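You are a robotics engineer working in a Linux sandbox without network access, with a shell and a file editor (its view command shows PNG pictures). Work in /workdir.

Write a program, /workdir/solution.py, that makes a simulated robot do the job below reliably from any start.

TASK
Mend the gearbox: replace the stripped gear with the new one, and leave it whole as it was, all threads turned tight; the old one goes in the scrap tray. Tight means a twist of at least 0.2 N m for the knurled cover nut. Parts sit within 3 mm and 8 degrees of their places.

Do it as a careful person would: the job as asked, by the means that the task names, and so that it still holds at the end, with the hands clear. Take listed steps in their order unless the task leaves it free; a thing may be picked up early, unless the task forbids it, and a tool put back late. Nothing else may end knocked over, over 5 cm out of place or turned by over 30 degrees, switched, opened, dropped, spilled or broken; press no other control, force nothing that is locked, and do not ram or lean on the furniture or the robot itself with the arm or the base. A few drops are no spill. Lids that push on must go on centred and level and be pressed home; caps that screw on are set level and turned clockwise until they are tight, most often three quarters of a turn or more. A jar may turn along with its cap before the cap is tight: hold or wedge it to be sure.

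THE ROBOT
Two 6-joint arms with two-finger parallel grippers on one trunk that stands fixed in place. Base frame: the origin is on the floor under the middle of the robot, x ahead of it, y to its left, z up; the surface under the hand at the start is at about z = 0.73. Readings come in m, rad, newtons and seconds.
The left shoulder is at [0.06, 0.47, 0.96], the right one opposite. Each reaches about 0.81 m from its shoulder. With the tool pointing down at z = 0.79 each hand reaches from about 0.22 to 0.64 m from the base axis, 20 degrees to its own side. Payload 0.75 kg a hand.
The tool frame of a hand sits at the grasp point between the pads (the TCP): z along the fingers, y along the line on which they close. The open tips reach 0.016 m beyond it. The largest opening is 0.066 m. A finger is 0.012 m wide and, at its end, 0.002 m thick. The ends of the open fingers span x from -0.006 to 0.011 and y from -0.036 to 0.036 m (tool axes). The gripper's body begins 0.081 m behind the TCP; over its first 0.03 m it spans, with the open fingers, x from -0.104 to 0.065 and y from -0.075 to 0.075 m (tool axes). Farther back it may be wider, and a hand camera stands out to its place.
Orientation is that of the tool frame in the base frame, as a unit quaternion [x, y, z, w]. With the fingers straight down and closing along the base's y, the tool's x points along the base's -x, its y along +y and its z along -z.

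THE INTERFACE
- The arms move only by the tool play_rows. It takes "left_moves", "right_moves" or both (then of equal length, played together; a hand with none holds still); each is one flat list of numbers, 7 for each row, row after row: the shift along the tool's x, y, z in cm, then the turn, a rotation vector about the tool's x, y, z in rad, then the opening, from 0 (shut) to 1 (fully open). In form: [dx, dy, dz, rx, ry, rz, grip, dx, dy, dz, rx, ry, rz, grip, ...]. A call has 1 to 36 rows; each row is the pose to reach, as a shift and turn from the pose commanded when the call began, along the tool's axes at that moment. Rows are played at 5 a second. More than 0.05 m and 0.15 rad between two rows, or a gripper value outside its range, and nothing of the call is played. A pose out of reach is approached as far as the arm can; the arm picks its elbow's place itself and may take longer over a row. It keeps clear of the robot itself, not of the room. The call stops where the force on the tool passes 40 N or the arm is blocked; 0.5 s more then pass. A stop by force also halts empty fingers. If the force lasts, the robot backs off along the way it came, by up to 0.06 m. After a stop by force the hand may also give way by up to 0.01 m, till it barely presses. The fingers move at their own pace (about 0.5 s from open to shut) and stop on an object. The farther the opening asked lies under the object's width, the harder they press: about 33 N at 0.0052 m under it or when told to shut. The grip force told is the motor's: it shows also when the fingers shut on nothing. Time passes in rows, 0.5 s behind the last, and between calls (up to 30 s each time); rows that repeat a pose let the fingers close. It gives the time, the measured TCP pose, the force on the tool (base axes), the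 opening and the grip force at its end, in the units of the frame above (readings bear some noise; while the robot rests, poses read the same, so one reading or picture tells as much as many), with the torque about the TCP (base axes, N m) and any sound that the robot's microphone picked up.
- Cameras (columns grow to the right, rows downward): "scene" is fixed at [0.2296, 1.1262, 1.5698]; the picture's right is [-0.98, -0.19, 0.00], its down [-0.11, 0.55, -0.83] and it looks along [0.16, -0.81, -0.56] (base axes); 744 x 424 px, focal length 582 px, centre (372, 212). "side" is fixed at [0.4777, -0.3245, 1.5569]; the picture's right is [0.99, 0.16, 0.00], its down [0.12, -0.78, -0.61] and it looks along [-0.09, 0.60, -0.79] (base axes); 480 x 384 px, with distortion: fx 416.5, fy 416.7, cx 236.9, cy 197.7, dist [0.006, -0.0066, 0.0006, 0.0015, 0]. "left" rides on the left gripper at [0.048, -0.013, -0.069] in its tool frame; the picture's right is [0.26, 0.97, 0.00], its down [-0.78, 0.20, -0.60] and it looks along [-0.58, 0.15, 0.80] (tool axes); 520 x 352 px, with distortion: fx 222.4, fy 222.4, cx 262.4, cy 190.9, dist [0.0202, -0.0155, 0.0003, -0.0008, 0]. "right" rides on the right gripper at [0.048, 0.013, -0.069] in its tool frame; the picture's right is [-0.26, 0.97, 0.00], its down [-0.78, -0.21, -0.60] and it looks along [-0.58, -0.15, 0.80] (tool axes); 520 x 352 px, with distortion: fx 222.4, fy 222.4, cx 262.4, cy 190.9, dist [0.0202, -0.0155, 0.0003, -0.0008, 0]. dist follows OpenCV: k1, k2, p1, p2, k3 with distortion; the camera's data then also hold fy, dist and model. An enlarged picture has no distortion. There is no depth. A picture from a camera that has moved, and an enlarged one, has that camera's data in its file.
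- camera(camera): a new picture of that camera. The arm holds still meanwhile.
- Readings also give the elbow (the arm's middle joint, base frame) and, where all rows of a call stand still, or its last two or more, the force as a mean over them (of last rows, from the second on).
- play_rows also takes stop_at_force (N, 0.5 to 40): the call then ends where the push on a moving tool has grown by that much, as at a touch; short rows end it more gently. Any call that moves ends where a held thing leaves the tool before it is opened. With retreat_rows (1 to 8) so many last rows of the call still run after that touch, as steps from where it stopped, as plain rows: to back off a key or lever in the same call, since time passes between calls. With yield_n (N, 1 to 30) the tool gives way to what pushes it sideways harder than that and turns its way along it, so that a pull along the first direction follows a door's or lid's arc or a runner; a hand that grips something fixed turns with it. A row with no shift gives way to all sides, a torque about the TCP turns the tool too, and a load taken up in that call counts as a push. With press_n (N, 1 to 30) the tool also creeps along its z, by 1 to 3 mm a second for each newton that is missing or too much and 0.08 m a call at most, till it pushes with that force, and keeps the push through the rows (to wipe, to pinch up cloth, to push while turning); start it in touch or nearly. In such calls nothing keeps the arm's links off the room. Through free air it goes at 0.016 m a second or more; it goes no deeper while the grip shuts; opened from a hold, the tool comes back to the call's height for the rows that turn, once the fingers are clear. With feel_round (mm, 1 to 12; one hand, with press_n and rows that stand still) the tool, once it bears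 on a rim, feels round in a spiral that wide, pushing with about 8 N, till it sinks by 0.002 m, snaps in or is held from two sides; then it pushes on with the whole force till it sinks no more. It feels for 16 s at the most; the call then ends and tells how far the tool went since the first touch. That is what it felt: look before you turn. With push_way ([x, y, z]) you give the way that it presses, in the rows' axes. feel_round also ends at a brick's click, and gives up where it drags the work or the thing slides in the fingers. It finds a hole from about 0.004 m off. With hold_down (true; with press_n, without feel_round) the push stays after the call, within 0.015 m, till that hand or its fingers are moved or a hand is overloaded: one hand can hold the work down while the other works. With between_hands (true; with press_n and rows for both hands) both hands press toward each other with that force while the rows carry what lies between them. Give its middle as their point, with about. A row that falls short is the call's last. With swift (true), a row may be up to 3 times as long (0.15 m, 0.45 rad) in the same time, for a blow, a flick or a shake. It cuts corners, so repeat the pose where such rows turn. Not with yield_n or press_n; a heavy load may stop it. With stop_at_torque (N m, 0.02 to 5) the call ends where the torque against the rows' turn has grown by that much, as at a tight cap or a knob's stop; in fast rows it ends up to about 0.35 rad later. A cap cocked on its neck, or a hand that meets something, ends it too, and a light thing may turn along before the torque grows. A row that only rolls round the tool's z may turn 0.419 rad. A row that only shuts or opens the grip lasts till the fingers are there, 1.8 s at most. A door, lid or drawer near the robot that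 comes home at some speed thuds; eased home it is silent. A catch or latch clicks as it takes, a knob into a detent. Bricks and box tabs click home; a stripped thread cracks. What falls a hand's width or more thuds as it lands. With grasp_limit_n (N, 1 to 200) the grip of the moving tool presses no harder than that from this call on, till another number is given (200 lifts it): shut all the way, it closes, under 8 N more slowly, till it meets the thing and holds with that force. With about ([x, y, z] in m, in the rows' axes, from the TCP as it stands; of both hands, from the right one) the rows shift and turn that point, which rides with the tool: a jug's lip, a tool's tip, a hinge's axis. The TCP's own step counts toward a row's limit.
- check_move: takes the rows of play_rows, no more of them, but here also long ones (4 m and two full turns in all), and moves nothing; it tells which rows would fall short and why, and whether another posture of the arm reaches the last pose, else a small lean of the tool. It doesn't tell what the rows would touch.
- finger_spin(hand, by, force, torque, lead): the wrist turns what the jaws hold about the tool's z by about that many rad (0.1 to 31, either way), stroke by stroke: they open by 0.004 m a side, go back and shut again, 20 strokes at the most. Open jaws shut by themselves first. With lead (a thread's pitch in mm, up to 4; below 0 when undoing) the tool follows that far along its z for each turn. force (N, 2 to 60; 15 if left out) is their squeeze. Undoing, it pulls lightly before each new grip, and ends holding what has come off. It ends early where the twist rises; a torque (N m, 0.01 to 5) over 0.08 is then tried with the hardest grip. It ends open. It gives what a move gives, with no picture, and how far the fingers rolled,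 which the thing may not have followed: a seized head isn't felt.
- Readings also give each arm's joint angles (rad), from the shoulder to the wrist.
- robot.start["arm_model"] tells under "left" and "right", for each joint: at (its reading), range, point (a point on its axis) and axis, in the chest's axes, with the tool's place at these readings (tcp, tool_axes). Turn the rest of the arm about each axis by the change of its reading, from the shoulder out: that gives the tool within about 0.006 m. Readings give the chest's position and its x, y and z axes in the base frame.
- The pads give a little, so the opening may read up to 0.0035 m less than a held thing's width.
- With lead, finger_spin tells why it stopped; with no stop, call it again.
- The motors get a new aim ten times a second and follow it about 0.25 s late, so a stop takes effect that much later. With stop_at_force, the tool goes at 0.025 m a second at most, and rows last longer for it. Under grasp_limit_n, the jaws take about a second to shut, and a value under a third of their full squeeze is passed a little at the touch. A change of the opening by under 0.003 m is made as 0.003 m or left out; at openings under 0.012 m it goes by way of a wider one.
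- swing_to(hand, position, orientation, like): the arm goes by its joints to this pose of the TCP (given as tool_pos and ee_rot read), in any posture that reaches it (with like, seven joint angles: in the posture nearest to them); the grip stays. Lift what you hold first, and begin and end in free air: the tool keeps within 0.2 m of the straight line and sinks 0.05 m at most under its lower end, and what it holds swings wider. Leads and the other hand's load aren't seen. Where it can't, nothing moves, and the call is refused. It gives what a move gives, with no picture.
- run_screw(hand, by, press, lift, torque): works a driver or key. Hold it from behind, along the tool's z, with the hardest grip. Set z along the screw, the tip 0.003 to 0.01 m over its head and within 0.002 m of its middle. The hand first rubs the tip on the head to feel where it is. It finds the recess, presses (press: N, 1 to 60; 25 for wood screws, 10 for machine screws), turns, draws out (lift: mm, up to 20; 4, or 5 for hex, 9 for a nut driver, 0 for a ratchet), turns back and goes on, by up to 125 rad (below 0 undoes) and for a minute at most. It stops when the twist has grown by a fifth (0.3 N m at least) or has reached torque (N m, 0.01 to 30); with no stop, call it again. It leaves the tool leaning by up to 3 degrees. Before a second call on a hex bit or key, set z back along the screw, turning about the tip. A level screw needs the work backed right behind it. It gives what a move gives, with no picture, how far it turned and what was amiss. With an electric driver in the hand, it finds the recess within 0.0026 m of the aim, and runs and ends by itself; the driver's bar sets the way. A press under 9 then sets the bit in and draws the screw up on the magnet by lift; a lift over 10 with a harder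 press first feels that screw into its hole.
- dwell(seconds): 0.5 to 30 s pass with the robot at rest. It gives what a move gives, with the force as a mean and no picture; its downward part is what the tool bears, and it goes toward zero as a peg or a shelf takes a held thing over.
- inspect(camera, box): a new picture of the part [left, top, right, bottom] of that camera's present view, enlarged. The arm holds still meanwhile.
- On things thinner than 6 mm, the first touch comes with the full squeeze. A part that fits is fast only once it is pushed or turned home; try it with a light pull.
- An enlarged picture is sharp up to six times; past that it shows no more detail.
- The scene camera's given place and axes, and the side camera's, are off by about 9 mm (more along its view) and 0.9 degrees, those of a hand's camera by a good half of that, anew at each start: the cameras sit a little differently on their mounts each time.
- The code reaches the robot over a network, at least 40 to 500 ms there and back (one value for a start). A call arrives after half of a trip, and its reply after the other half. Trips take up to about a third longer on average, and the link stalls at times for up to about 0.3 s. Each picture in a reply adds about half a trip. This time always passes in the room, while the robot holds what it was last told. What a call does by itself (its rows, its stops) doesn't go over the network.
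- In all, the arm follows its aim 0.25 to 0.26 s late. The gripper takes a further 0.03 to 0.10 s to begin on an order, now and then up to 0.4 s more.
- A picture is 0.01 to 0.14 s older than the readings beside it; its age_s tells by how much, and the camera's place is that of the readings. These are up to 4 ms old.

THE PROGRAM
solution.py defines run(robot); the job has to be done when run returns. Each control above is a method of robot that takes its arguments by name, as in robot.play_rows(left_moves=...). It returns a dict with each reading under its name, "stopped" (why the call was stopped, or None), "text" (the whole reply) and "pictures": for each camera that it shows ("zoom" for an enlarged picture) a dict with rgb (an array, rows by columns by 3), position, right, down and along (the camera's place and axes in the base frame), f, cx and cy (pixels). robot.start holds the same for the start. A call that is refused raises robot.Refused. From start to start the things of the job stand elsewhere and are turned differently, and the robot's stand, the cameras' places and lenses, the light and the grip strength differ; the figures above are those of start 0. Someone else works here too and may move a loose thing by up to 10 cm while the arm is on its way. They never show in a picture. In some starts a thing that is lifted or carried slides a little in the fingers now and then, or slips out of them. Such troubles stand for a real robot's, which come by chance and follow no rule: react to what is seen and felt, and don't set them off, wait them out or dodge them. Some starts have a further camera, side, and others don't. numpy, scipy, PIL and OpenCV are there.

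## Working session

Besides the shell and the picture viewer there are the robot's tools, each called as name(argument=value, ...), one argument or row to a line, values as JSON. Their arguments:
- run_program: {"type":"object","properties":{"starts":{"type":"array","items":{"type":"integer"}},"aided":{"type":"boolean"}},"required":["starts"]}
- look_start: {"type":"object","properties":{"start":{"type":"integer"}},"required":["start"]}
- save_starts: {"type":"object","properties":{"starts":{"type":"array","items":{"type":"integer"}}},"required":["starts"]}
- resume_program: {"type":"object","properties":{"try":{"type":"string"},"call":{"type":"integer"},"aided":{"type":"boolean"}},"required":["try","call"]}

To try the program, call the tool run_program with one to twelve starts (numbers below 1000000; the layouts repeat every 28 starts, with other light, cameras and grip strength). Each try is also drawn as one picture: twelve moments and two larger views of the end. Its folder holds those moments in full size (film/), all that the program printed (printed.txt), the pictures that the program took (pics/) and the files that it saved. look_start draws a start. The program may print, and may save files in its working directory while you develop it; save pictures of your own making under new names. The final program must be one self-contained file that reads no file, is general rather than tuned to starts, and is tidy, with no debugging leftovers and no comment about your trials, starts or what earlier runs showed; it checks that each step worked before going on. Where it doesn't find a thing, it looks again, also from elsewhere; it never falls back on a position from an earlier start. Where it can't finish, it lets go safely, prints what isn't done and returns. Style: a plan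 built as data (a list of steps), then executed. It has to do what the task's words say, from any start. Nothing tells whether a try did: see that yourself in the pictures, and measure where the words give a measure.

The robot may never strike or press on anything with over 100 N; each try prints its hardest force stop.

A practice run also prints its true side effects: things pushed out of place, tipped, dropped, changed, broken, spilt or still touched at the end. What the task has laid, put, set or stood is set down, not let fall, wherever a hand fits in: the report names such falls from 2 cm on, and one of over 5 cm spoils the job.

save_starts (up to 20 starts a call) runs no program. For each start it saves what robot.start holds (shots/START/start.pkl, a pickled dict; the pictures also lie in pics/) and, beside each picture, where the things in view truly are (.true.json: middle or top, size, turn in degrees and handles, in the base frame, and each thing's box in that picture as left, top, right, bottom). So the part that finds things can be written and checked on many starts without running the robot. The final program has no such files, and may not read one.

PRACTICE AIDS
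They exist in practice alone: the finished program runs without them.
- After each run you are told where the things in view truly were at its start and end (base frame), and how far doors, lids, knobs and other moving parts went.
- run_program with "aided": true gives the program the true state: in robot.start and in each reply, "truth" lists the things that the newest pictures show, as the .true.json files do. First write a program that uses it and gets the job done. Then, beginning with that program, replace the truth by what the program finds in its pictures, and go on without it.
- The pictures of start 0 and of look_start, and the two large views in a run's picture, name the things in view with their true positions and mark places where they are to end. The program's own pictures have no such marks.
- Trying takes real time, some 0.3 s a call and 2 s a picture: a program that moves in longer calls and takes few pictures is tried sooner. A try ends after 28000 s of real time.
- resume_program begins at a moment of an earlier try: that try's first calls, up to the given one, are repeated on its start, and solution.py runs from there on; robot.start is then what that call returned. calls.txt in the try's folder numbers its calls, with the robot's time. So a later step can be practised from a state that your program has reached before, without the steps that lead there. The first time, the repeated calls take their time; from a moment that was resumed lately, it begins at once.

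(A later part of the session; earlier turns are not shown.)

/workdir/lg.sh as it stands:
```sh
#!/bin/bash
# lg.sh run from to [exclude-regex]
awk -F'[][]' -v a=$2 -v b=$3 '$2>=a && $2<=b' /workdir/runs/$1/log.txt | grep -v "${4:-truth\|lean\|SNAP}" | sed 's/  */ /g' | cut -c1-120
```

```bash
cd /workdir; cat src/g_bench.py src/h_route.py
```

```text
# ---------------------------------------------------------------- knowing where things are

ON_HOUSING = ('seat', 'shaft')
WORK_MIDDLE, WORK_REACH = (0.40, 0.05), 0.45
ROUGHLY = 0.035


class Bench:
    """The hands and the things on the board: where they are, and how to get about between them."""

    def __init__(self, robot):
        self.hands = [Hand(robot, side) for side in ('left', 'right')]
        self.parts = {part.name: part for part in gearbox_parts()}
        self.board = Thing('board', (640, 320, 0), -2, TAN, either_way=True)
        self.behind = Thing('things behind the board', (900, 200, 300), 0, LIGHT)
        self.tray = Thing('scrap tray', (85, 110, 22), 12, RED, tray_shape(), silhouette=True, enough=0.6)
        self.housing = Thing('housing', (152, 70, 87), 36, LIGHT, either_way=True, enough=0.5)
        self.pinion = Thing('motor pinion', (27, 27, 26), 8, TAN, motor_pinion_shape())
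        self.missing, self.unknown = set(), []

    @property
    def holder(self):
        return next((hand for hand in self.hands if hand.load), None)

    def obstacles(self, but=()):
        things = [self.housing, self.tray, self.behind, *self.unknown]
        things += [part for part in self.parts.values() if part.place == 'board']
        return [thing for thing in things if thing.pose is not None and thing not in but]

    def on_shaft(self, part, height, yaw=0.0):
        return self.housing.pose @ flat(part.shaft * MM, 0, height * MM, yaw)

    def height(self, T):
        return (T[2, 3] - BOARD_Z) / MM

    def travel(self, hand, goal):
        """Take the hand to goal, up and over what stands between, once the other one is out of its way."""
        for other in self.hands:
            if other is not hand and aside(other.tool, other.home) > 0.04:
                self.cross(other, other.home)
        self.cross(hand, goal)

    def cross(self, hand, goal):
        start, load = hand.tool, hand.load
        points = apply(load.grip, load.shape.points) if load else np.array([(0, y, 0.017) for y in (-0.04, 0.04)])
        hang = max(-(points @ T[2, :3]).min() + 0.03 * (np.pi - tilt(T)) for T in (start, goal))
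        width = max(np.linalg.norm(points[:, :2], axis=1).max(), 0.06) + 0.015
        track = np.linspace(start[:3, 3], goal[:3, 3], 30) * (1, 1, 0) + BOARD_Z * UP
        tops = [thing.size[2] for thing in self.obstacles([self.behind]) if thing.distance(track).min() < width]
        level = BOARD_Z + (max(tops + [10]) + 13) * MM + hang
        if aside(start, goal) > 5 * MM or apart(start, goal)[1] > 0.15:
            if start[2, 3] < level - 4 * MM:
                hand.go(flat(z=level - start[2, 3]) @ start, 0.015, free=False)
            if goal[2, 3] < level - 4 * MM:
                hand.go(flat(z=level - goal[2, 3]) @ goal, 0.03)
        hand.go(goal, 0.03)

    def see(self, hand, thing, reach, guess=None, turns=None):
        """Look for a thing within reach (m) of where it was, or of guess, and note where it is now."""
        mounted = [part for part in self.parts.values() if part.place in ON_HOUSING]
        self.housing.shape = housing_shape(tuple(part.slot for part in mounted))
        T = hand.look(thing, levelled(thing.pose if guess is None else guess), reach, turns)
        if T is None:
            return False
        if thing is self.housing and thing.pose is not None:
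            T = T @ flat(yaw=np.pi * (abs(wrap(heading(T) - heading(thing.pose))) > np.pi / 2))
            for part in mounted:
                part.pose = T @ inv(thing.pose) @ part.pose
        thing.pose = T
        return True

    def expect(self, hand, thing, reach=ROUGHLY):
        """As see, for a thing that has to be there."""
        if not self.see(hand, thing, reach):
            self.missing.add(thing)
            raise Trouble(f'the {thing.name} is not where it was')

    def look_closer(self, thing):
        """Look at a thing from near by with the nearer hand, and give that hand."""
        hand = min(self.hands, key=lambda hand: np.linalg.norm(thing.pose[:3, 3] - hand.pivots[1]))
        way = thing.pose[:3, 3] - hand.pivots[1]
        above = pose(down(np.arctan2(way[1], way[0])), (*thing.pose[:2, 3], BOARD_Z + 0.16))
        hand.jaws(OPEN)
        self.travel(hand, hand.within_reach(above))
        self.expect(hand, thing)
        return hand

    def vantages(self, hand):
        """Poses from which the hand sees its side of the board."""
        return [pose(turn([0, -pitch, 0]) @ down(0), (0.27, y * hand.outward, 1.01))
                for y in (0.15, 0.01, 0.33) for pitch in (0.1, 0.45)]

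    def search(self):
        """Look over the board from one place after another till nothing is missing."""
        side = next((thing.pose[1, 3] for thing in self.missing if thing.pose is not None), 1)
        hands = [self.holder] if self.holder else sorted(self.hands, key=lambda hand: -hand.outward * side)
        for hand, vantage in ((hand, T) for k in (0, 2, 4) for hand in hands for T in self.vantages(hand)[k:k + 2]):
            if not hand.load:
                hand.jaws(OPEN)
            self.travel(hand, vantage)
            view = hand.view()
            DBG('wide', hand, view, None, flat(), 0)
            for thing in sorted(self.missing, key=lambda thing: -thing.size[0]):
                view.eye = hand.eye
                if self.recognise(hand, view, thing):
                    self.missing.remove(thing)
            if not self.missing:
                return
        raise Trouble('not found: ' + ', '.join(thing.name for thing in self.missing))

    def recognise(self, hand, view, thing):
        """Try the likeliest places of a thing in a wide view, each with a closer look."""
        guesses, turns = thing.spot([view], WORK_MIDDLE, WORK_REACH), None
        others = self.obstacles(self.missing)
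        if thing is self.housing:
            nut, turns = self.parts['nut'], np.arange(0, np.pi, 5 * DEG)
            if nut.place in ON_HOUSING:
                guesses = nut.spot([view], WORK_MIDDLE, WORK_REACH, NUT_HOME)[:3] + guesses[:2]
        guesses = [flat(*T[:2, 3], BOARD_Z, heading(T)) for T, score in guesses
                   if score > 0.25 and all(other.distance(T[:3, 3] * (1, 1, 0) + BOARD_Z * UP) > 0 for other in others)]
        if not any(self.see(hand, thing, 0.025, guess, turns) for guess in guesses[:4]):
            return False
        if thing is self.housing and self.parts['cover'].pose is None:
            view.eye = hand.eye
            self.note_gearbox(view)
        if isinstance(thing, Part):
            thing.place = 'board'
        return True

    def note_gearbox(self, view):
        """Tell the housing's ends apart by the blue output gear, and note where its parts are."""
        def blueness(T):
            ring = np.c_[circle(16, (SHAFT_X, 0)), np.full(48, 55)] * MM
            return np.median(np.log(view.sample(view.rgb, view.project(apply(T, ring))[None])[0] + 20.0) @ BLUE)

        self.housing.pose = max((self.housing.pose @ flat(yaw=a) for a in (0, np.pi)), key=blueness)
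        for part in self.parts.values():
            if part.place == 'seat':
                part.pose = self.on_shaft(part, NUT_HOME if part.slot == 'nut' else part.seat)

    def square_up(self):
        """Correct the nearer hand's heading, so that the housing is in the same place from near and from afar."""
        hand = self.look_closer(self.housing)
        near = self.housing.pose
        self.travel(hand, min(self.vantages(hand)[::2], key=lambda T: abs(aside(T, near) - 0.2)))
        if self.see(hand, self.housing, ROUGHLY):
            seen, true = ((T - hand.tool)[:2, 3] @ (1, 1j) for T in (self.housing.pose, near))
            hand.lean = turn([0, 0, np.angle(true / seen)]) @ hand.lean
        return hand

    def find_board(self):
        """Find the board round the housing by its orange rim."""
        hand, views = self.square_up(), []
        for vantage in self.vantages(hand):
            self.travel(hand, vantage)
            self.see(hand, self.housing, ROUGHLY)
            views.append(hand.view())
            T, score = self.board.spot(views, self.housing.pose[:2, 3], 0.13)[0]
            DBG('board', hand, views[-1], None, T, score)
            if len(views) > 1 and score > 0.2:
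                self.board.pose = T @ flat(yaw=np.pi * (T[0, 1] < 0))
                self.behind.pose = self.board.pose @ flat(y=0.33)
                return
        raise Trouble('not found: the board')

    def over_housing(self, part):
        """Bring the better placed hand over the part's shaft, its camera looking across the housing."""
        above = self.on_shaft(part, 125)[:3, 3]
        tools = np.array([pose(down(heading(self.housing.pose) + a), above) for a in (np.pi / 2, -np.pi / 2)])
        hand = max(self.hands, key=lambda hand: hand.slack(tools)[0][0])
        hand.jaws(OPEN)
        self.travel(hand, tools[np.abs(hand.slack(tools)[1]).argmin()])
        return hand

    def find_on_shaft(self, hand, part):
        """With the hand over the housing: whether the part is on its shaft, and if so, how far down."""
        self.expect(hand, self.housing)
        yaw = heading(inv(self.housing.pose) @ part.pose)
        heights = (NUT_HOME, 75, part.seat) if part.slot == 'nut' else (part.seat, part.gates[-1])
        T = hand.sight(part, [self.on_shaft(part, height, yaw) for height in heights], 3 * MM, 2 * MM, 0.03)
        if T is None or aside(T, self.on_shaft(part, 0)) > 3 * MM:
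            part.place = None
            return False
        part.pose, part.place = T, 'seat' if self.height(T) < part.seat + 2.5 else 'shaft'
        return True


# ---------------------------------------------------------------- choosing hands, grasps and resting places

RELAY_COST = 4.0


class Planner(Bench):
    """Weighs the ways to bring a part to a place: with one hand, or by way of a free spot on the board."""

    def goal(self, part, place):
        return raised(self.tray.pose, 4) if place == 'tray' else self.on_shaft(part, part.seat)

    def strain(self, hand, part, place, poses, grasps):
        """How awkward it is to hold the part at each pose, in each of its spins, with each grasp."""
        tools = poses[:, None, None] @ part.spins[:, None] @ grasps
        shape, tools = tools.shape[:3], tools.reshape(-1, 4, 4)
        lifted = tools.copy()
        lifted[:, 2, 3] = BOARD_Z + 0.14
        (low, roll), (high, _) = hand.slack(tools), hand.slack(lifted)
        slack, cost = np.minimum(low, high), np.full(len(tools), np.inf)
        k = np.nonzero((slack > 0.010) & (np.abs(roll) < 2.6))[0]
        tools, half = tools[k], part.width / 2 + 6
        hull = np.array([(x, side * y, z) for side in (-1, 1) for x, y, z in (
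            (3, half + 2, 16), (12, half + 16, -16), (-12, half + 16, -16), (27, half + 36, -48), (-25, half + 33, -48),
            (70, 35, -55), (65, 75, -81), (-20, 75, -81), (-104, 75, -81), (-104, 25, -81))]) * MM
        points = hull @ tools[:, :3, :3].transpose(0, 2, 1) + tools[:, None, :3, 3]
        around = self.obstacles([part, self.housing if place in ON_HOUSING else self.tray if place == 'tray' else None])
        room = np.min([thing.distance(points).min(1) for thing in around], 0)
        slant = np.arccos(np.clip(-tools[:, 2, 2], -1, 1)) / (10 * DEG)
        cost[k] = slant + 0.15 * np.abs(roll[k]) + np.maximum(0.06 - slack[k], 0) * 15 + 0.02 / (room + 1e-3)
        if place in ON_HOUSING:
            cost[k] += 2 * slant + part.round * np.abs(tools[:, :3, 0] @ self.housing.pose[:3, 0])
        return cost.reshape(shape)

    def spots(self, part):
        """The poses in which the part can rest on the board, and how cramped each is."""
        radius = part.size[1] / 2 * MM
        span = (part.size[0] - part.size[1]) / 2 * MM
        poses = np.array([self.board.pose @ flat(x, y, 0, yaw) for x in np.arange(-0.28, 0.281, 0.02)
                          for y in np.arange(-0.12, 0.101, 0.02) for yaw in np.arange(1 if part.round else 6) * np.pi / 6])
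        points = poses[:, None, :3, 3] + np.linspace(-span, span, 5)[:, None] * poses[:, None, :3, 0]
        inside = (np.array(self.board.size[:2]) * MM / 2 - np.abs(apply(inv(self.board.pose), points)[..., :2])).min((1, 2))
        room = np.min([thing.distance(points).min(1) - 0.015 * (thing is self.housing)
                       for thing in self.obstacles([part])] + [inside], 0) - radius
        way = np.linalg.norm(poses[:, :2, 3] - part.pose[:2, 3], axis=1)
        return poses[room > 0.012], (np.maximum(0.04 - room, 0) * 100 + 2 * way)[room > 0.012]

    def onward(self, hand, part, place, grasps):
        """For each grasp of this hand: the cost of getting the part to place, and where to put it down first."""
        def least(hand, place, poses, grasps):
            return self.strain(hand, part, place, poses, grasps).min(1)

        direct = np.full(len(grasps), np.inf)
        if place != 'board':
            goal = self.goal(part, place)[None]
            direct = least(hand, place, goal, grasps)[0]
        spots, costs = self.spots(part)
        if not len(spots):
            return direct, [None] * len(grasps)
        if place == 'board':
            costs = costs + 5 * np.maximum(0.15 - np.abs(spots[:, 1, 3]), 0)
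        else:
            costs = costs + RELAY_COST + np.min([(least(other, 'board', spots, part.grasps)
                                                  + least(other, place, goal, part.grasps)).min(1) for other in self.hands], 0)
        costs = costs[:, None] + least(hand, 'board', spots, grasps)
        stops = [spots[k] if cost < alone else None for k, cost, alone in zip(costs.argmin(0), costs.min(0), direct)]
        return np.minimum(direct, costs.min(0)), stops

    def best_grasp(self, part, place):
        """The hand that is to take the part to place, and its tool's pose in the part's frame."""
        choices = []
        for hand in self.hands:
            taking = self.strain(hand, part, part.place, part.pose[None], part.grasps)[0]
            if np.isfinite(taking).any():
                costs = taking + self.onward(hand, part, place, part.grasps)[0]
                spin, k = np.unravel_index(costs.argmin(), costs.shape)
                choices.append((costs[spin, k], hand, part.spins[spin] @ part.grasps[k]))
        cost, hand, grasp = min(choices, key=lambda choice: choice[0], default=(np.inf, None, None))
        if not np.isfinite(cost):
            raise Trouble(f'no hand can bring the {part.name} to its place')
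        return hand, grasp

    def best_stop(self, hand, place):
        """Where the hand is to put its load on its way to place: the kind of place, and the load's pose."""
        part = hand.load
        grasp = inv(part.grip)[None]
        (cost,), (stop,) = self.onward(hand, part, place, grasp)
        if not np.isfinite(cost):
            if place == 'board':
                raise Trouble(f'there is no room for the {part.name}')
            return self.best_stop(hand, 'board')
        place, T = (place, self.goal(part, place)) if stop is None else ('board', stop)
        return place, T @ part.spins[self.strain(hand, part, place, T[None], grasp).argmin()]
```

```bash
cd /workdir; cat src/i_job.py src/y_dbg.py src/z_full.py
```

```text
# ---------------------------------------------------------------- the work

GRIP_N = 12
STROKE = 5.1
TIGHT_NM = 0.30


class Job(Planner):
    """The steps of the job. Each one checks its own result, and can be begun again after trouble."""

    def get_ready(self, side):
        hand = next(hand for hand in self.hands if hand.side == side)
        hand.jaws(OPEN)
        try:
            hand.calibrate()
        except Trouble:
            hand.go(hand.home @ flat(yaw=hand.q[5] / 2 + 0.5))
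            raise

    def survey(self):
        self.missing |= {thing for thing in (self.housing, self.tray, self.parts['new gear']) if thing.pose is None}
        if self.missing:
            self.search()
        self.find_board()
        for thing in (self.parts['new gear'], self.tray):
            self.look_closer(thing)

    def bring(self, name, place):
        part = self.parts[name]
        for _ in range(4):
            if part.place == place:
                return
            if part.place != 'hand':
                self.pick(part, *self.best_grasp(part, place))
            hand = self.holder
            stop, T = self.best_stop(hand, place)
            if stop == 'seat':
                self.mount(hand, T)
            else:
                self.set_down(hand, stop, T)
        if part.place != place:
            raise Trouble(f'the {name} does not get to its place')

    # ------------------------------------------------ taking and putting

    def pick(self, part, hand, grasp):
        mounted = part.place in ON_HOUSING
        R = (part.pose @ grasp)[:3, :3]

        def grasp_now():
            T = part.pose @ grasp
            return part.pose @ flat(yaw=heading(pose(R @ T[:3, :3].T))) @ grasp if part.round else T

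        hand.jaws(OPEN)
        self.travel(hand, raised(grasp_now(), 48))
        self.expect(hand, self.housing if mounted else part)
        self.travel(hand, raised(grasp_now(), 48))
        hand.jaws(part.width + 11)
        hand.go(raised(grasp_now(), 13), 0.02)
        self.expect(hand, part, 4 * MM)
        T = grasp_now()
        hand.go(raised(T, 7), 0.01)
        hand.settle(raised(T, 7))
        hand.go(T, 0.004, free=False)
        if hand.tool[2, 3] > T[2, 3] + 3 * MM:
            raise Trouble(f'something keeps the fingers from the {part.name}')
        hand.settle(T)
        self.close_on(hand, part, GRIP_N)
        self.lift(hand, part, part.gates[0] + 6 - self.height(part.pose) if mounted else 20)

    def close_on(self, hand, part, force):
        hand.jaws(0, force)
        if not part.width - 4 < hand.gap < part.width + 2:
            raise Trouble(f'the fingers did not get the {part.name}')

    def lift(self, hand, part, rise):
        """Lift what the fingers have closed on, by rise (mm)."""
        start = part.pose
        hand.load, part.place, part.grip = part, 'hand', inv(hand.tool) @ part.pose
        for height in np.linspace(0, rise, int(np.ceil(rise / 15)) + 1)[1:]:
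            if hand.carry(raised(start, height), 0.006, free=False) < -8:
                self.let_go(hand, None)
                raise Trouble(f'the {part.name} does not come off')
        hand.check_load()

    def let_go(self, hand, place):
        part = hand.load
        hand.go(hand.tool, free=False)
        hand.load, part.place = None, place
        hand.jaws(part.width + 11)
        hand.go(raised(hand.tool, 40), 0.012, free=False)
        hand.jaws(OPEN)

    def set_down(self, hand, place, T):
        part = hand.load
        if place == 'tray':
            self.travel(hand, hand.within_reach(raised(T, 70) @ inv(part.grip) @ flat(-0.02, 0.03 * hand.outward)))
            self.expect(hand, self.tray)
            T = flat(*self.goal(part, place)[:3, 3], heading(T))
        self.travel(hand, raised(T, 36 if place == 'tray' else 20) @ inv(part.grip))
        hand.check_load()
        for height in (10, 3, -2, -6, -10):
            if hand.carry(raised(T, height), 0.005, free=height > 5) > (5 if height > 5 else 3):
                break
        if part.pose[2, 3] > T[2, 3] + 10 * MM:
            if place == 'board':
                self.unknown.append(Thing('something', (70, 70, 30), 0, LIGHT, pose=T))
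            raise Trouble(f'something lies where the {part.name} was to go')
        self.let_go(hand, place)
        part.pose = flat(*part.pose[:2, 3], T[2, 3], heading(part.pose))
        self.expect(hand, part, 8 * MM)

    def mesh(self, hand, part):
        """The turn on its shaft at which a gear's teeth fall between those of its neighbour."""
        neighbour, offset = (self.pinion, 0) if part.slot == 'middle' else (self.parts['new gear'], 7.5 * DEG)
        guess = self.housing.pose @ flat((part.shaft - SHAFT_X) * MM, 0, 37 * MM)
        T = hand.sight(neighbour, [guess], 1.5 * MM, 0.7 * MM, 0.01)
        neighbour.pose = T if T is not None else guess if neighbour.pose is None else neighbour.pose
        return 7.5 * DEG - (heading(inv(self.housing.pose) @ neighbour.pose) + offset) / 2

    def mount(self, hand, T):
        """Put the load on its shaft, turned about as in T, and lower it to its seat."""
        part, tip = hand.load, hand.load.gates[0]
        yaw = heading(inv(self.housing.pose) @ T)
        over = self.on_shaft(part, MIDDLE_TIP + 18, yaw) @ inv(part.grip)
        self.travel(hand, hand.within_reach(over @ flat(x=0.025 if part.clear else -0.025)))
        self.expect(hand, self.housing)
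        if TEETH_TOP in part.gates:
            yaw += wrap(self.mesh(hand, part) - yaw, 15 * DEG)
        for offset in ((0, 0), (0, 0), (0.9, 0), (-0.9, 0), (0, 0.9), (0, -0.9)):
            hand.carry(self.on_shaft(part, max(tip + 12, MIDDLE_TIP + 5), yaw))
            hand.check_load()
            self.expect(hand, self.housing, 2 * MM)
            shift = flat(*np.array(offset) * MM)
            for _ in range(4):
                for height in (tip + 8, tip + 5, tip + 2):
                    hand.carry(shift @ self.on_shaft(part, height, yaw))
                if aside(part.pose, shift @ self.on_shaft(part, 0)) < 0.5 * MM:
                    break
            for nudge in (0, 4, -4, 7.5, 2, -2, 6, -6):
                home = self.lower(hand, shift @ self.on_shaft(part, 0, yaw + nudge * DEG))
                if home or abs(self.height(part.pose) - TEETH_TOP) > 4:
                    break
                hand.carry(raised(part.pose, 3), free=False)
            if home:
                self.let_go(hand, 'seat')
                if not self.find_on_shaft(hand, part) or part.place != 'seat':
                    raise Trouble(f'the {part.name} is not on its seat')
                return
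            hand.carry(levelled(raised(part.pose, tip + 6 - self.height(part.pose))), 0.006, free=False)
        raise Trouble(f'the {part.name} does not go down its shaft')

    def lower(self, hand, foot):
        """Lower the load along the upright through foot; tells whether it got to its seat."""
        part = hand.load
        stops = {gate + d for gate in part.gates for d in (2.5, -2.5, -5.5)} | {part.gates[0] - 12}
        for height in sorted(stops, reverse=True):
            if part.seat < height < self.height(part.pose) + 1 and height < part.gates[0]:
                if hand.carry(raised(foot, height), 0.005, free=False) > 3.8:
                    return False
        hand.carry(raised(foot, part.seat - 2.5), 0.004, free=False)
        return self.height(part.pose) < part.seat + 2.5

    # ------------------------------------------------ the nut

    def go_to_nut(self):
        """Bring a hand over the nut, and find where its roll axis truly runs."""
        nut = self.parts['nut']
        hand = self.over_housing(nut)
        self.expect(hand, self.housing)
        hand.go(pose(down(heading(hand.tool) + np.pi), self.on_shaft(nut, 125)[:3, 3]))
        start, sightings = hand.q[5], []
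        for roll in (2, -2, 0):
            hand.roll_to(roll)
            if self.see(hand, self.housing, 5 * MM):
                sightings.append((hand.read, inv(hand.tool) @ self.housing.pose))
        if len(sightings) == 3:
            hand.true_up(sightings)
        hand.roll_to(start)
        if not self.find_on_shaft(hand, nut):
            raise Trouble('the nut is not on its shaft')
        hand.jaws(nut.width + 11)
        hand.go(self.nut_grasp(hand, 0, 12), 0.01)
        return hand

    def nut_grasp(self, hand, along, above=0):
        """The tool's pose that has the nut this far (mm) along the pads."""
        point = raised(self.parts['nut'].pose, 22 + above)[:3, 3]
        return pose(down(heading(hand.tool) + np.pi), point) @ flat(x=-along * MM)

    def wind_back(self, hand, roll):
        """Open the fingers, turn the last joint to roll, and tell how high (mm) the nut stands."""
        nut = self.parts['nut']
        hand.jaws(nut.width + 11)
        hand.roll_to(roll)
        T = hand.sight(nut, [levelled(nut.pose)], 4 * MM, 1 * MM, 0.005)
        if T is None:
            raise Trouble('the nut is not where it was')
        nut.pose = levelled(T)
        return self.height(T)

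    def grip_nut(self, hand, force, along=1.0):
        """Close the fingers on the nut, which centres it between them; gives the tool's pose then."""
        nut = self.parts['nut']
        hand.settle(self.nut_grasp(hand, along))
        self.close_on(hand, nut, force)
        nut.pose = flat(*-(inv(hand.tool) @ nut.pose)[1, 3] * hand.tool[:3, 1]) @ nut.pose
        return hand.tool

    def turn_nut(self, hand, angle, force, pace=0.142, **options):
        start = self.grip_nut(hand, force)
        hand.twist(self.parts['nut'].pose, start, angle, pace, **options)

    def unscrew(self):
        """Undo the nut till it rises no more, and lift it off."""
        nut, heights = self.parts['nut'], [0, 0]
        if nut.place not in ON_HOUSING:
            return
        hand = self.go_to_nut()
        for stroke in range(16):
            heights.append(self.wind_back(hand, -STROKE / 2))
            if nut.seat - 1.5 < heights[-1] < heights[-3] + 0.7 * PITCH:
                self.grip_nut(hand, GRIP_N)
                return self.lift(hand, nut, 18)
            self.turn_nut(hand, -STROKE, 8 if stroke else HARDEST)
        raise Trouble('the nut does not come off')

    def tighten(self):
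        nut = self.parts['nut']
        self.bring('nut', 'seat')
        hand = self.go_to_nut()
        for _ in range(12):
            if self.wind_back(hand, STROKE / 2) > NUT_HOME + 2:
                self.turn_nut(hand, STROKE, 8)
                continue
            self.turn_nut(hand, STROKE, HARDEST, 0.071, stop_at_torque=0.15)
            if self.pull_tight(hand):
                hand.jaws(nut.width + 11)
                hand.go(raised(hand.tool, 10), 0.012)
                if self.find_on_shaft(self.over_housing(nut), nut) and self.height(nut.pose) < NUT_HOME + 1.5:
                    return
                raise Trouble('the nut is tight before it is down')
        raise Trouble('the nut does not get tight')

    def pull_tight(self, hand):
        """Turn the nut on in small steps; tells whether its twist, less the wrist's friction, got high enough."""
        nut, step = self.parts['nut'], 0.045

        def twists(start, count):
            for k in range(count):
                reply = hand.twist(nut.pose, nut.pose @ flat(yaw=-k * step) @ inv(nut.pose) @ start, step, step)
                yield reply[hand.side + '_ft_torque'][2]

        for along in (3.5, 5):
            self.wind_back(hand, 0.6)
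            friction, felt, held = np.mean(list(twists(hand.tool, 4))), [], 0
            for twist in twists(self.grip_nut(hand, HARDEST, along), 18):
                felt.append(twist - friction)
                held = max(held, sum(felt[-3:]) / 3)
                if held > TIGHT_NM or (len(felt) > 5 and held < 0.08):
                    break
            P('felt', np.round(friction, 2), np.round(felt, 2))
            if not 0.08 < held < TIGHT_NM:
                break
        return held > TIGHT_NM - 0.05

    # ------------------------------------------------ after trouble, and at the end

    def recover(self):
        """Free the fingers of what they do not hold, and find again what is missing."""
        for hand in self.hands:
            if hand.load and hand.gap < hand.load.width - 5:
                hand.load.place, hand.load = None, None
            if not hand.load and hand.opening == 0:
                hand.jaws(min(OPEN, max(hand.gap + 11, 25)))
                hand.go(raised(hand.tool, 30), 0.012, free=False)
        for part in self.parts.values():
            if part.pose is not None and (part.place is None or part in self.missing):
                self.missing.discard(part)
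                part.place = None
                near = not self.holder and aside(part.pose, self.on_shaft(part, 0)) < 0.03
                if not (near and self.find_on_shaft(self.over_housing(part), part)):
                    self.missing.add(part)
        if self.missing:
            self.search()

    def withdraw(self):
        if self.holder:
            self.set_down(self.holder, *self.best_stop(self.holder, 'board'))
        for hand in sorted(self.hands, key=lambda hand: hand.tool[2, 3]):
            self.cross(hand, hand.home)
            hand.jaws(OPEN)


PLAN = [
    ('check the left camera', Job.get_ready, 'left'),
    ('check the right camera', Job.get_ready, 'right'),
    ('find the things', Job.survey),
    ('unscrew the nut', Job.unscrew),
    ('lay the nut aside', Job.bring, 'nut', 'board'),
    ('lay the cover aside', Job.bring, 'cover', 'board'),
    ('lay the output gear aside', Job.bring, 'output gear', 'board'),
    ('put the stripped gear in the scrap tray', Job.bring, 'stripped gear', 'tray'),
    ('fit the new gear', Job.bring, 'new gear', 'seat'),
    ('fit the output gear', Job.bring, 'output gear', 'seat'),
    ('fit the cover', Job.bring, 'cover', 'seat'),
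    ('fit the nut', Job.bring, 'nut', 'seat'),
    ('turn the nut tight', Job.tighten),
    ('take the hands clear', Job.withdraw),
]


def attempt(job, step, arguments, tries=5):
    """Do a step, making good what went wrong before each new try; gives the last trouble if all fail."""
    last = None
    for _ in range(tries):
        try:
            if last:
                job.recover()
            step(job, *arguments)
            return None
        except Trouble as trouble:
            last = trouble
            print(f'Trouble: {trouble}')
    return last


def execute(job, first=0):
    for k, (what, step, *arguments) in enumerate(PLAN):
        if k < first: continue
        STEP(job, k, what)
        trouble = attempt(job, step, arguments)
        if trouble:
            print(f'Gave up ({trouble}). Not done: ' + '; '.join(later[0] for later in PLAN[k:-1]))
            job.missing.clear()
            attempt(job, Job.withdraw, (), tries=2)
            return
    print('The gearbox is mended.')


import pickle, time, os
np.set_printoptions(precision=4,suppress=True,linewidth=200)
LOG=[]; TXT=[]; SPY=[]
def P(*a):
    TXT.append(f'[{len(LOG)+OFFSET[0]}] '+' '.join(str(x) for x in a))
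OFFSET=[0]
def draw(view,shape,T,sc=1.5):
    im=cv2.resize(view.rgb[:,:,::-1],None,fx=sc,fy=sc,interpolation=cv2.INTER_CUBIC)
    if shape is not None:
        for u in (view.shown(shape,T)[1]+.5)*sc-.5:
            cv2.circle(im,tuple(np.round(u*16).astype(int)),13,(0,255,0),-1,cv2.LINE_AA,4)
    return im
def DBG(tag,hand,view,shape,T,q):
    n=len(LOG)+OFFSET[0]
    cv2.imwrite(f'fit_{n:03d}_{tag.split()[0]}.jpg',draw(view,shape,T))
    LOG[-1][3].setdefault('fits',[]).append(dict(tag=tag,q=q,T=T,eye=view.eye,tool=hand.tool,gap=hand.gap,side=hand.side,read=hand.read,blocked=cv2.imencode('.png',view.blocked)[1]))
    P('  fit',tag,f'q={q:.2f}',show(T))
class Spy:
    def __init__(s,robot): s.r=robot; s.start=robot.start; s.Refused=robot.Refused; s.truth={t['name']:t for t in robot.start.get('truth') or []}
    def __getattr__(s,name):
        if name.startswith('__'): raise AttributeError(name)
        def call(**kw):
            o=getattr(s.r,name)(**kw)
            for t in o.get('truth') or []: s.truth[t['name']]=t
            LOG.append((name,kw,o,{})); s.last=o
            extra={k:v for k,v in o.items() if not k.startswith(('left_','right_','chest','text','pictures','truth','left joints allow','right joints allow')) and k!='t' and v is not None and 'of its own' not in k}
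            if extra: P('!!',extra)
            return o
        return call
def finish(robot):
    out=[]
    for name,kw,o,x in LOG:
        o=dict(o)
        if o.get('pictures'):
            o['pictures']={k:{**p,'rgb':cv2.imencode('.png',p['rgb'])[1]} for k,p in o['pictures'].items()}
        out.append((name,kw,o,x))
    pickle.dump(dict(start=robot.start,log=out,offset=OFFSET[0]),open('log.pkl','wb'))
    open('log.txt','w').write('\n'.join(TXT)+'\n')
class Pk(pickle.Pickler):
    def persistent_id(s,o):
        if isinstance(o,Spy): return 'robot'
        if isinstance(o,type) and o.__name__ in ('Hand','Shape','Part','Job','Thing','Bench','Planner'): return 'class:'+o.__name__
class Upk(pickle.Unpickler):
    def persistent_load(s,i): return SPY[0] if i=='robot' else globals()[i[6:]]
def snap(name,state):
    n=len(LOG)+OFFSET[0]
    with open(f'snap_{name}.pkl','wb') as f: Pk(f).dump((n,state))
    P('SNAP',name,n)
def unsnap(path):
    n,state=Upk(open(path,'rb')).load(); OFFSET[0]=n
    return state
def run(robot):
    spy=Spy(robot); SPY.append(spy)
    try: work(spy)
    except Exception:
        import traceback; P(traceback.format_exc()); print(traceback.format_exc()[-600:])
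    finally: finish(robot)
def tp(t): return flat(t['centre'][0],t['centre'][1],t['foot_top_z'][0],np.radians(t['yaw']))
def show(T): return f'{np.round(T[:3,3]*1e3,1)} yaw {np.degrees(heading(T)):.1f} tilt {np.degrees(min(tilt(T),np.pi-tilt(T))):.1f}'
def TR(*names):
    for n,t in SPY[0].truth.items():
        if any(k in n for k in names): P('   truth',n,t.get('centre'),t.get('yaw'),t.get('tilt'),t.get('foot_top_z'))
_print=print
def print(*a): P('PRINT',*a); TR('gear','nut','scrap tray'); _print(f'[{len(LOG)+OFFSET[0]}]',*[str(x)[:110] for x in a])
def STEP(job,k,what):
    P('==== step',k,what,'t',getattr(SPY[0],'last',{}).get('t') if LOG else 0); snap(str(k),(job,k)); TR('housing')
def trace(cls,name,fmt):
    f=getattr(cls,name)
    def g(*a,**k):
        r=f(*a,**k); P(fmt(r,*a,**k)); return r
    setattr(cls,name,g)
def lean(h): return f'lean {np.round(turn_vector(h.lean)/DEG,1)} rise {h.rise*1e3:.1f}'
def gripstr(G): return f'{np.round(G[:3,3]*1e3,1)} tiltxy {np.round(np.degrees(np.arcsin(G[:2,2])),1)}'
trace(Hand,'carry',lambda r,h,T,*a,**k:f' carry z {(T[2,3]-BOARD_Z)*1e3:.1f} err {np.round((h.load.pose-T)[:3,3]*1e3,1)} tilt {tilt(h.load.pose)/DEG:.1f} gap {h.gap:.1f}')
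trace(Hand,'check_load',lambda r,h:f' grip {gripstr(h.load.grip)}')
trace(Hand,'look',lambda r,h,*a,**k:f'   {h.side} {lean(h)}')
trace(Hand,'true_up',lambda r,h,*a:f' flange {show(h.flange)}')
trace(Job,'close_on',lambda r,j,h,p,f:f' closed {h.gap:.1f} at {gripstr(inv(h.tool)@p.pose)}')
trace(Job,'best_grasp',lambda r,j,p,pl:f'GRASP {p.name} {r[0].side} {show(p.pose@r[1])}')
trace(Job,'best_stop',lambda r,j,h,pl:f'STOP {r[0]} {show(r[1])}')
trace(Hand,'twist',lambda r,h,c,s,a,*x,**k:f' twist {a} tz {r[h.side+"_ft_torque"][2]} roll {h.q[5]:.2f} gap {h.gap:.1f}')
def work(robot):
    if os.path.exists('/workdir/resume.txt') and robot.start['t']>0:
        job,k=unsnap(open('/workdir/resume.txt').read().strip()); execute(job,k)
    else: execute(Job(robot))
```

```bash
cd /workdir; cat lib.py; ls runs | tail -30; cat mock.py
```

```text
import pickle,time,sys,os,glob
src=''.join(open('/workdir/src/'+f).read() for f in ('a_geometry.py','b_shape.py','c_parts.py','d_view.py','e_arm.py','y_dbg.py'))
exec(src)
from mont import montage
def load(run): return pickle.load(open(f'/workdir/runs/{run}/log.pkl','rb'))
def fits(run,tags=None):
    d=load(run); out=[]
    for i,(n,kw,o,x) in enumerate(d['log']):
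        for f in x.get('fits',[]):
            if tags is None or f['tag'] in tags.split(','):
                p=dict(list(o['pictures'].values())[0]); p['rgb']=cv2.imdecode(p['rgb'],1)
                v=View(p,f['eye']); v.blocked=cv2.imdecode(f['blocked'],0)
                out.append(dict(f,view=v,n=i+1+d['offset'],truth={t['name']:t for t in o.get('truth') or []}))
    return out
def joint(make,par,F,Ts,its=4):
    """fit dimensions, poses free"""
    par=dict(par); names=list(par)
    for it in range(its):
        S=make(**par); A=[];b=[]; qs=[]
        Ss=[make(**{**par,k:par[k]+0.02}) for k in names]
        for i,f in enumerate(F):
            v=f['view']; Ts[i],q=v.refine(S,Ts[i],(.005,.003,.02,.1)); qs.append(q)
            pts,pix,nrm,g,w=v.shown(S,Ts[i]); off,cl=v.seek(pix,nrm,4 if it<2 else 2)
            eye=apply(inv(Ts[i]),v.eye[:3,3]); all0=apply(Ts[i],S.samples(eye)[:,:3])
            from scipy.spatial import cKDTree
            k=cKDTree(all0).query(pts)[1]
            D=[]
            for S2 in Ss:
                a2=apply(Ts[i],S2.samples(eye)[:,:3])
                d=(a2[k]-pts) if len(a2)==len(all0) else a2[cKDTree(a2).query(pts)[1]]*0
                D.append((d*g).sum(1)/0.02)
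            D=np.array(D).T; J=np.c_[g,np.cross(pts-pts.mean(0),g)]
            ww=np.sqrt(w*cl/(1+(off/(2 if it<2 else 1))**2))[:,None]
            J,D,o=J*ww,D*ww,off*ww[:,0]
            Q=np.linalg.qr(J)[0]; A.append(D-Q@(Q.T@D)); b.append(o-Q@(Q.T@o))
        A=np.vstack(A); b=np.concatenate(b); Hs=A.T@A+np.eye(len(names))*1
        x=np.linalg.solve(Hs,A.T@b)
        for k,d in zip(names,x): par[k]+=d
        print(np.round(qs,2),{k:round(float(v),2) for k,v in par.items()},np.round(np.sqrt(np.diag(np.linalg.inv(Hs))),2))
    return par
007_start0
007_start6
008_start6
009_start0
010_start0
011_start0
012_start0
013_start1
013_start11
013_start12
013_start13
013_start16
013_start19
013_start2
013_start23
013_start26
013_start3
013_start5
013_start8
014_start0
015_start0
016_start0
016_start16
016_start6
017_start0
017_start13
017_start16
017_start26
017_start3
017_start6
import json,pickle,glob,time,sys
src=''.join(open(f).read() for f in sorted(glob.glob('/workdir/src/[a-i]_*.py')))
exec(src)
SAG_PER_REACH*=0; PLAY_PER_REACH*=0
def DBG(*a): pass
def P(*a): pass
def STEP(*a): pass
class Fake:
    class Refused(Exception): pass
    def __init__(s,n):
        s.start=pickle.load(open(f'shots/{n}/start.pkl','rb')); s.arm={k:Arm(s,k) for k in('left','right')}
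        s.cmd={k:a.read for k,a in s.arm.items()}; s.q={k:a.q for k,a in s.arm.items()}; s.gap={k:66 for k in s.arm}; s.held={k:None for k in s.arm}
        tr={}
        for f in glob.glob(f'shots/{n}/pics/*.true.json'):
            for t in json.load(open(f))['things']: tr[t['name']]=t
        tp=lambda t:flat(*t['centre'][:2],BOARD_Z,np.radians(t['yaw']))
        H=s.H=tp(tr['gearbox housing'])
        s.T={'housing':H,'new gear':tp(tr['new gear']),'scrap tray':tp(tr['scrap tray']) if 'scrap tray' in tr else flat(.36,-.08,BOARD_Z),'board':tp(tr['grey project board']) if 'grey project board' in tr else flat(.37,.17,BOARD_Z,-1.57),
          'nut':H@flat(z=.072),'cover':H@flat(z=.064),'output gear':H@flat(.03615,0,.037),'stripped gear':H@flat(z=.037),'motor pinion':H@flat(-.03615,0,.037)}
        s.parts={p.name:p for p in gearbox_parts()}; s.calls=0; s.t=0; s.free=False; s.pics=0
    def play_rows(s,left_moves=None,right_moves=None,**o):
        k='left' if left_moves else 'right'; rows=np.reshape(left_moves or right_moves,(-1,7)); A=s.arm[k]; s.calls+=1; s.t+=len(rows)*.2+.8
        prev=base=s.cmd[k]; stopped=None; tz=0
        for r in rows:
            T=base@pose(turn(r[3:6]),r[:3]/100); d,a=apart(prev,T); v=turn_vector((inv(prev)@T)[:3,:3])
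            if d>.05 or a>(0.419 if np.hypot(*v[:2])<.01 else .15): raise s.Refused(f'row {d} {a}')
            q=A.solve(T,s.q[k]); assert q is not None and (q>A.limits[:,0]).all() and (q<A.limits[:,1]).all(),('IK',k,q,T[:3,3])
            s.q[k]=q; prev=T
            if s.held[k] and s.held[k][0]=='nut' and not s.free:
                s.T['nut']=raised(s.T['nut'],-v[2]/2/np.pi); h=(s.T['nut'][2,3]-BOARD_Z)/MM
                if h>78: s.T['nut']=raised(s.T['nut'],78-h)
                if h<72:
                    s.T['nut']=raised(s.T['nut'],72-h); tz=.35
                    if 'stop_at_torque' in o: stopped='torque'; break
        s.cmd[k]=T; real=T
        if s.held[k]:
            n,g=s.held[k]; p=s.parts[n]; W=T@g
            if n=='nut' and not s.free:
                if s.T['nut'][2,3]>BOARD_Z+.0779 and W[2,3]>s.T['nut'][2,3]+.002: s.free=True
                else: real=flat(z=s.T['nut'][2,3]-W[2,3])@T
            if n!='nut' or s.free:
                floor=BOARD_Z+MM*(p.seat if aside(W,s.H)<.045 else 4 if aside(W,s.T['scrap tray'])<.03 else 0)
                real=flat(z=max(0,floor-W[2,3]))@T; s.T[n]=real@g
        if rows[-1,6]>0:
            s.gap[k]=rows[-1,6]*66
            if s.held[k] and s.held[k][0]=='nut' and aside(s.T['nut'],s.H)<.004: s.free=False
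            s.held[k]=None
        elif not s.held[k]:
            s.gap[k]=0
            for n,p in s.parts.items():
                if np.linalg.norm(apply(s.T[n],UP*p.hold*MM)-apply(T,PAD))<.006: s.held[k]=(n,inv(T)@s.T[n]); s.gap[k]=p.width-1
        q=A.solve(real,s.q[k]); Q=np.insert(q*A.mirror,2,0)
        return {'stopped':stopped,k+'_joint angles':Q,k+'_tool_pos':real[:3,3],k+'_grip_width':s.gap[k]*MM,k+'_ft_torque':[0,0,tz]}
def sight(h,thing,guesses,reach,*a,**k):
    F.pics+=1; T=F.T[thing.name]
    return T if min(apart(T,g)[0] for g in guesses)<reach+.006 else None
def view(h,*a,**k): F.pics+=1; return type('V',(),{})()
Hand.sight=sight; Hand.view=view; Hand.calibrate=lambda h:None
Thing.spot=lambda t,views,c,r,height=0:[(F.T[t.name],.9)]
def note_gearbox(s,v):
    for p in s.parts.values():
        if p.place=='seat': p.pose=F.T[p.name]
Bench.note_gearbox=note_gearbox
pk=Job.pick; sd=Job.set_down; mt=Job.mount
tl=lambda T:f'{(np.pi-tilt(T))/DEG:.0f}'.replace('0','',1) if np.pi-tilt(T)<.02 else f'/{(np.pi-tilt(T))/DEG:.0f}'
def pick(s,p,h,g): OUT.append(f'| {h.side[0].upper()}{tl(p.pose@g)} {p.name[:3]}'); pk(s,p,h,g)
def set_down(s,h,pl,T): OUT.append(f'>{"tray" if pl=="tray" else "(%.2f,%.2f)"%tuple(T[:2,3])}'); sd(s,h,pl,T)
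def mount(s,h,T): OUT.append('>S'); mt(s,h,T)
Job.pick,Job.set_down,Job.mount=pick,set_down,mount
for n in map(int,sys.argv[1:]):
    F=Fake(n); OUT=[]; t0=time.time(); job=Job(F)
    for h in job.hands: h.sag*=0; h.play*=0; h.aim=h.read
    try: execute(job)
    except AssertionError as e: print(e,[h.q for h in job.hands])
    print(n,F.calls,F.pics,round(F.t),f'{time.time()-t0:.0f}s',' '.join(OUT))
```

```bash
cd /workdir; grep -n "PRINT\|====" runs/017_start0/log.txt | cut -c1-140; ./lg.sh 017_start0 405 440
```

```text
1:[0] ==== step 0 check the left camera t 0
6:[2] ==== step 1 check the right camera t None
11:[4] ==== step 2 find the things t None
35:[25] PRINT Trouble: the scrap tray is not where it was
61:[44] ==== step 3 unscrew the nut t None
109:[127] ==== step 4 lay the nut aside t None
121:[140] ==== step 5 lay the cover aside t None
142:[166] ==== step 6 lay the output gear aside t None
165:[196] ==== step 7 put the stripped gear in the scrap tray t None
191:[226] ==== step 8 fit the new gear t None
229:[268] ==== step 9 fit the output gear t None
235:[272] PRINT Trouble: the output gear is not where it was
284:[321] ==== step 10 fit the cover t None
327:[370] ==== step 11 fit the nut t None
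394:[429] PRINT Trouble: the left hand cannot reach [0.385 0.245 0.851]
404:[430] PRINT Trouble: the left hand cannot reach [0.347 0.436 0.872]
414:[430] PRINT Trouble: the left hand cannot reach [0.347 0.436 0.872]
424:[430] PRINT Trouble: the left hand cannot reach [0.347 0.436 0.872]
434:[430] PRINT Trouble: the left hand cannot reach [0.347 0.436 0.872]
443:[430] PRINT Gave up (the left hand cannot reach [0.347 0.436 0.872]). Not done: fit the nut; turn the nut tight
458:[436] PRINT Trouble: the left hand cannot reach [0.344 0.377 0.755]
473:[441] PRINT Trouble: the left hand cannot reach [0.344 0.377 0.755]
[405] carry z 79.9 err [ 1.7 -0.8 2.8] tilt 0.5 gap 24.8
[406] carry z 75.5 err [ 3.3 -1.5 5.4] tilt 1.0 gap 24.8
[407] carry z 88.4 err [-0.5 0.2 0.2] tilt 0.2 gap 24.8
[408] carry z 94.4 err [ 1.2 -1.2 -1. ] tilt 0.3 gap 24.8
[409] fit nut q=0.96 [386.2 242.4 837.1] yaw 31.6 tilt 11.6
[409] grip [ 5.5 0.1 18.5] tiltxy [-17.6 -0.2]
[410] fit housing q=0.72 [387.4 243.5 742.6] yaw -119.1 tilt 0.1
[411] carry z 90.4 err [-0.5 -1.1 1.5] tilt 0.1 gap 24.8
[412] carry z 87.4 err [-1.1 1. -1. ] tilt 0.2 gap 24.8
[413] carry z 84.4 err [ 0.8 -1. -0.3] tilt 0.1 gap 24.8
[414] carry z 90.4 err [-0. -0.4 0.2] tilt 0.1 gap 24.8
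[415] carry z 87.4 err [-0.6 0.7 -0.7] tilt 0.1 gap 24.8
[416] carry z 84.4 err [-0.6 -0.3 0.4] tilt 0.1 gap 24.8
[417] carry z 90.4 err [ 0.5 0.7 -0.1] tilt 0.2 gap 24.8
[418] carry z 87.4 err [-0.2 -0.4 -0.1] tilt 0.1 gap 24.8
[419] carry z 84.4 err [1.2 0.4 0.5] tilt 0.3 gap 24.8
[420] carry z 90.4 err [0.5 0.8 1. ] tilt 0.3 gap 24.8
[421] carry z 87.4 err [ 0.3 -0.5 0.1] tilt 0.1 gap 24.8
[422] carry z 84.4 err [-0.5 0.5 -0.8] tilt 0.1 gap 24.8
[423] carry z 79.9 err [ 1.5 -0.9 3.1] tilt 0.5 gap 24.8
[424] carry z 75.5 err [ 3.3 -2. 5.8] tilt 1.0 gap 24.8
[425] carry z 88.4 err [ 0.7 -0.6 1. ] tilt 0.2 gap 24.8
[426] carry z 94.4 err [ 1.7 -1.3 1.7] tilt 0.2 gap 24.8
[427] fit nut q=0.27 [390.1 243. 836.9] yaw 38.6 tilt 3.2
[428] fit nut q=0.93 [387. 243.1 839.8] yaw 31.2 tilt 12.7
[428] grip [ 7.3 -0. 16.1] tiltxy [-30.4 -0.1]
[429] fit housing q=0.72 [387.8 245. 743.2] yaw -119.2 tilt 0.4
[429] PRINT Trouble: the left hand cannot reach [0.385 0.245 0.851]
[429] STOP board [348.6 435.7 742. ] yaw 56.9 tilt 0.0
[430] PRINT Trouble: the left hand cannot reach [0.347 0.436 0.872]
[430] STOP board [348.6 435.7 742. ] yaw 56.9 tilt 0.0
[430] PRINT Trouble: the left hand cannot reach [0.347 0.436 0.872]
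[430] STOP board [348.6 435.7 742. ] yaw 56.9 tilt 0.0
[430] PRINT Trouble: the left hand cannot reach [0.347 0.436 0.872]
[430] STOP board [348.6 435.7 742. ] yaw 56.9 tilt 0.0
[430] PRINT Trouble: the left hand cannot reach [0.347 0.436 0.872]
[430] PRINT Gave up (the left hand cannot reach [0.347 0.436 0.872]). Not done: fit the nut; turn the nut tight
[430] STOP board [345.4 375.8 742. ] yaw 26.9 tilt 0.0
[433] fit nut q=0.94 [340.9 376.8 759.4] yaw 26.8 tilt 1.1
[433] grip [ 7.3 -0. 16.1] tiltxy [-30.4 0. ]
[434] carry z 10.0 err [-0.7 -0.4 0.1] tilt 0.5 gap 24.8
[435] carry z 3.0 err [ 0.8 0.8 -0.6] tilt 0.2 gap 24.8
[436] carry z -2.0 err [-0.9 0.2 -0.1] tilt 0.0 gap 24.8
[436] PRINT Trouble: the left hand cannot reach [0.344 0.377 0.755]
[436] STOP board [345.4 375.8 742. ] yaw 26.9 tilt 0.0
[438] fit nut q=0.93 [345.2 375.6 762.3] yaw 26.6 tilt 0.1
[438] grip [ 7.3 -0. 16.2] tiltxy [-30.4 0. ]
[439] carry z 10.0 err [ 0.5 -0.1 -0.4] tilt 0.2 gap 24.8
[440] carry z 3.0 err [-0.4 -0.1 -0.6] tilt 0.1 gap 24.8
```

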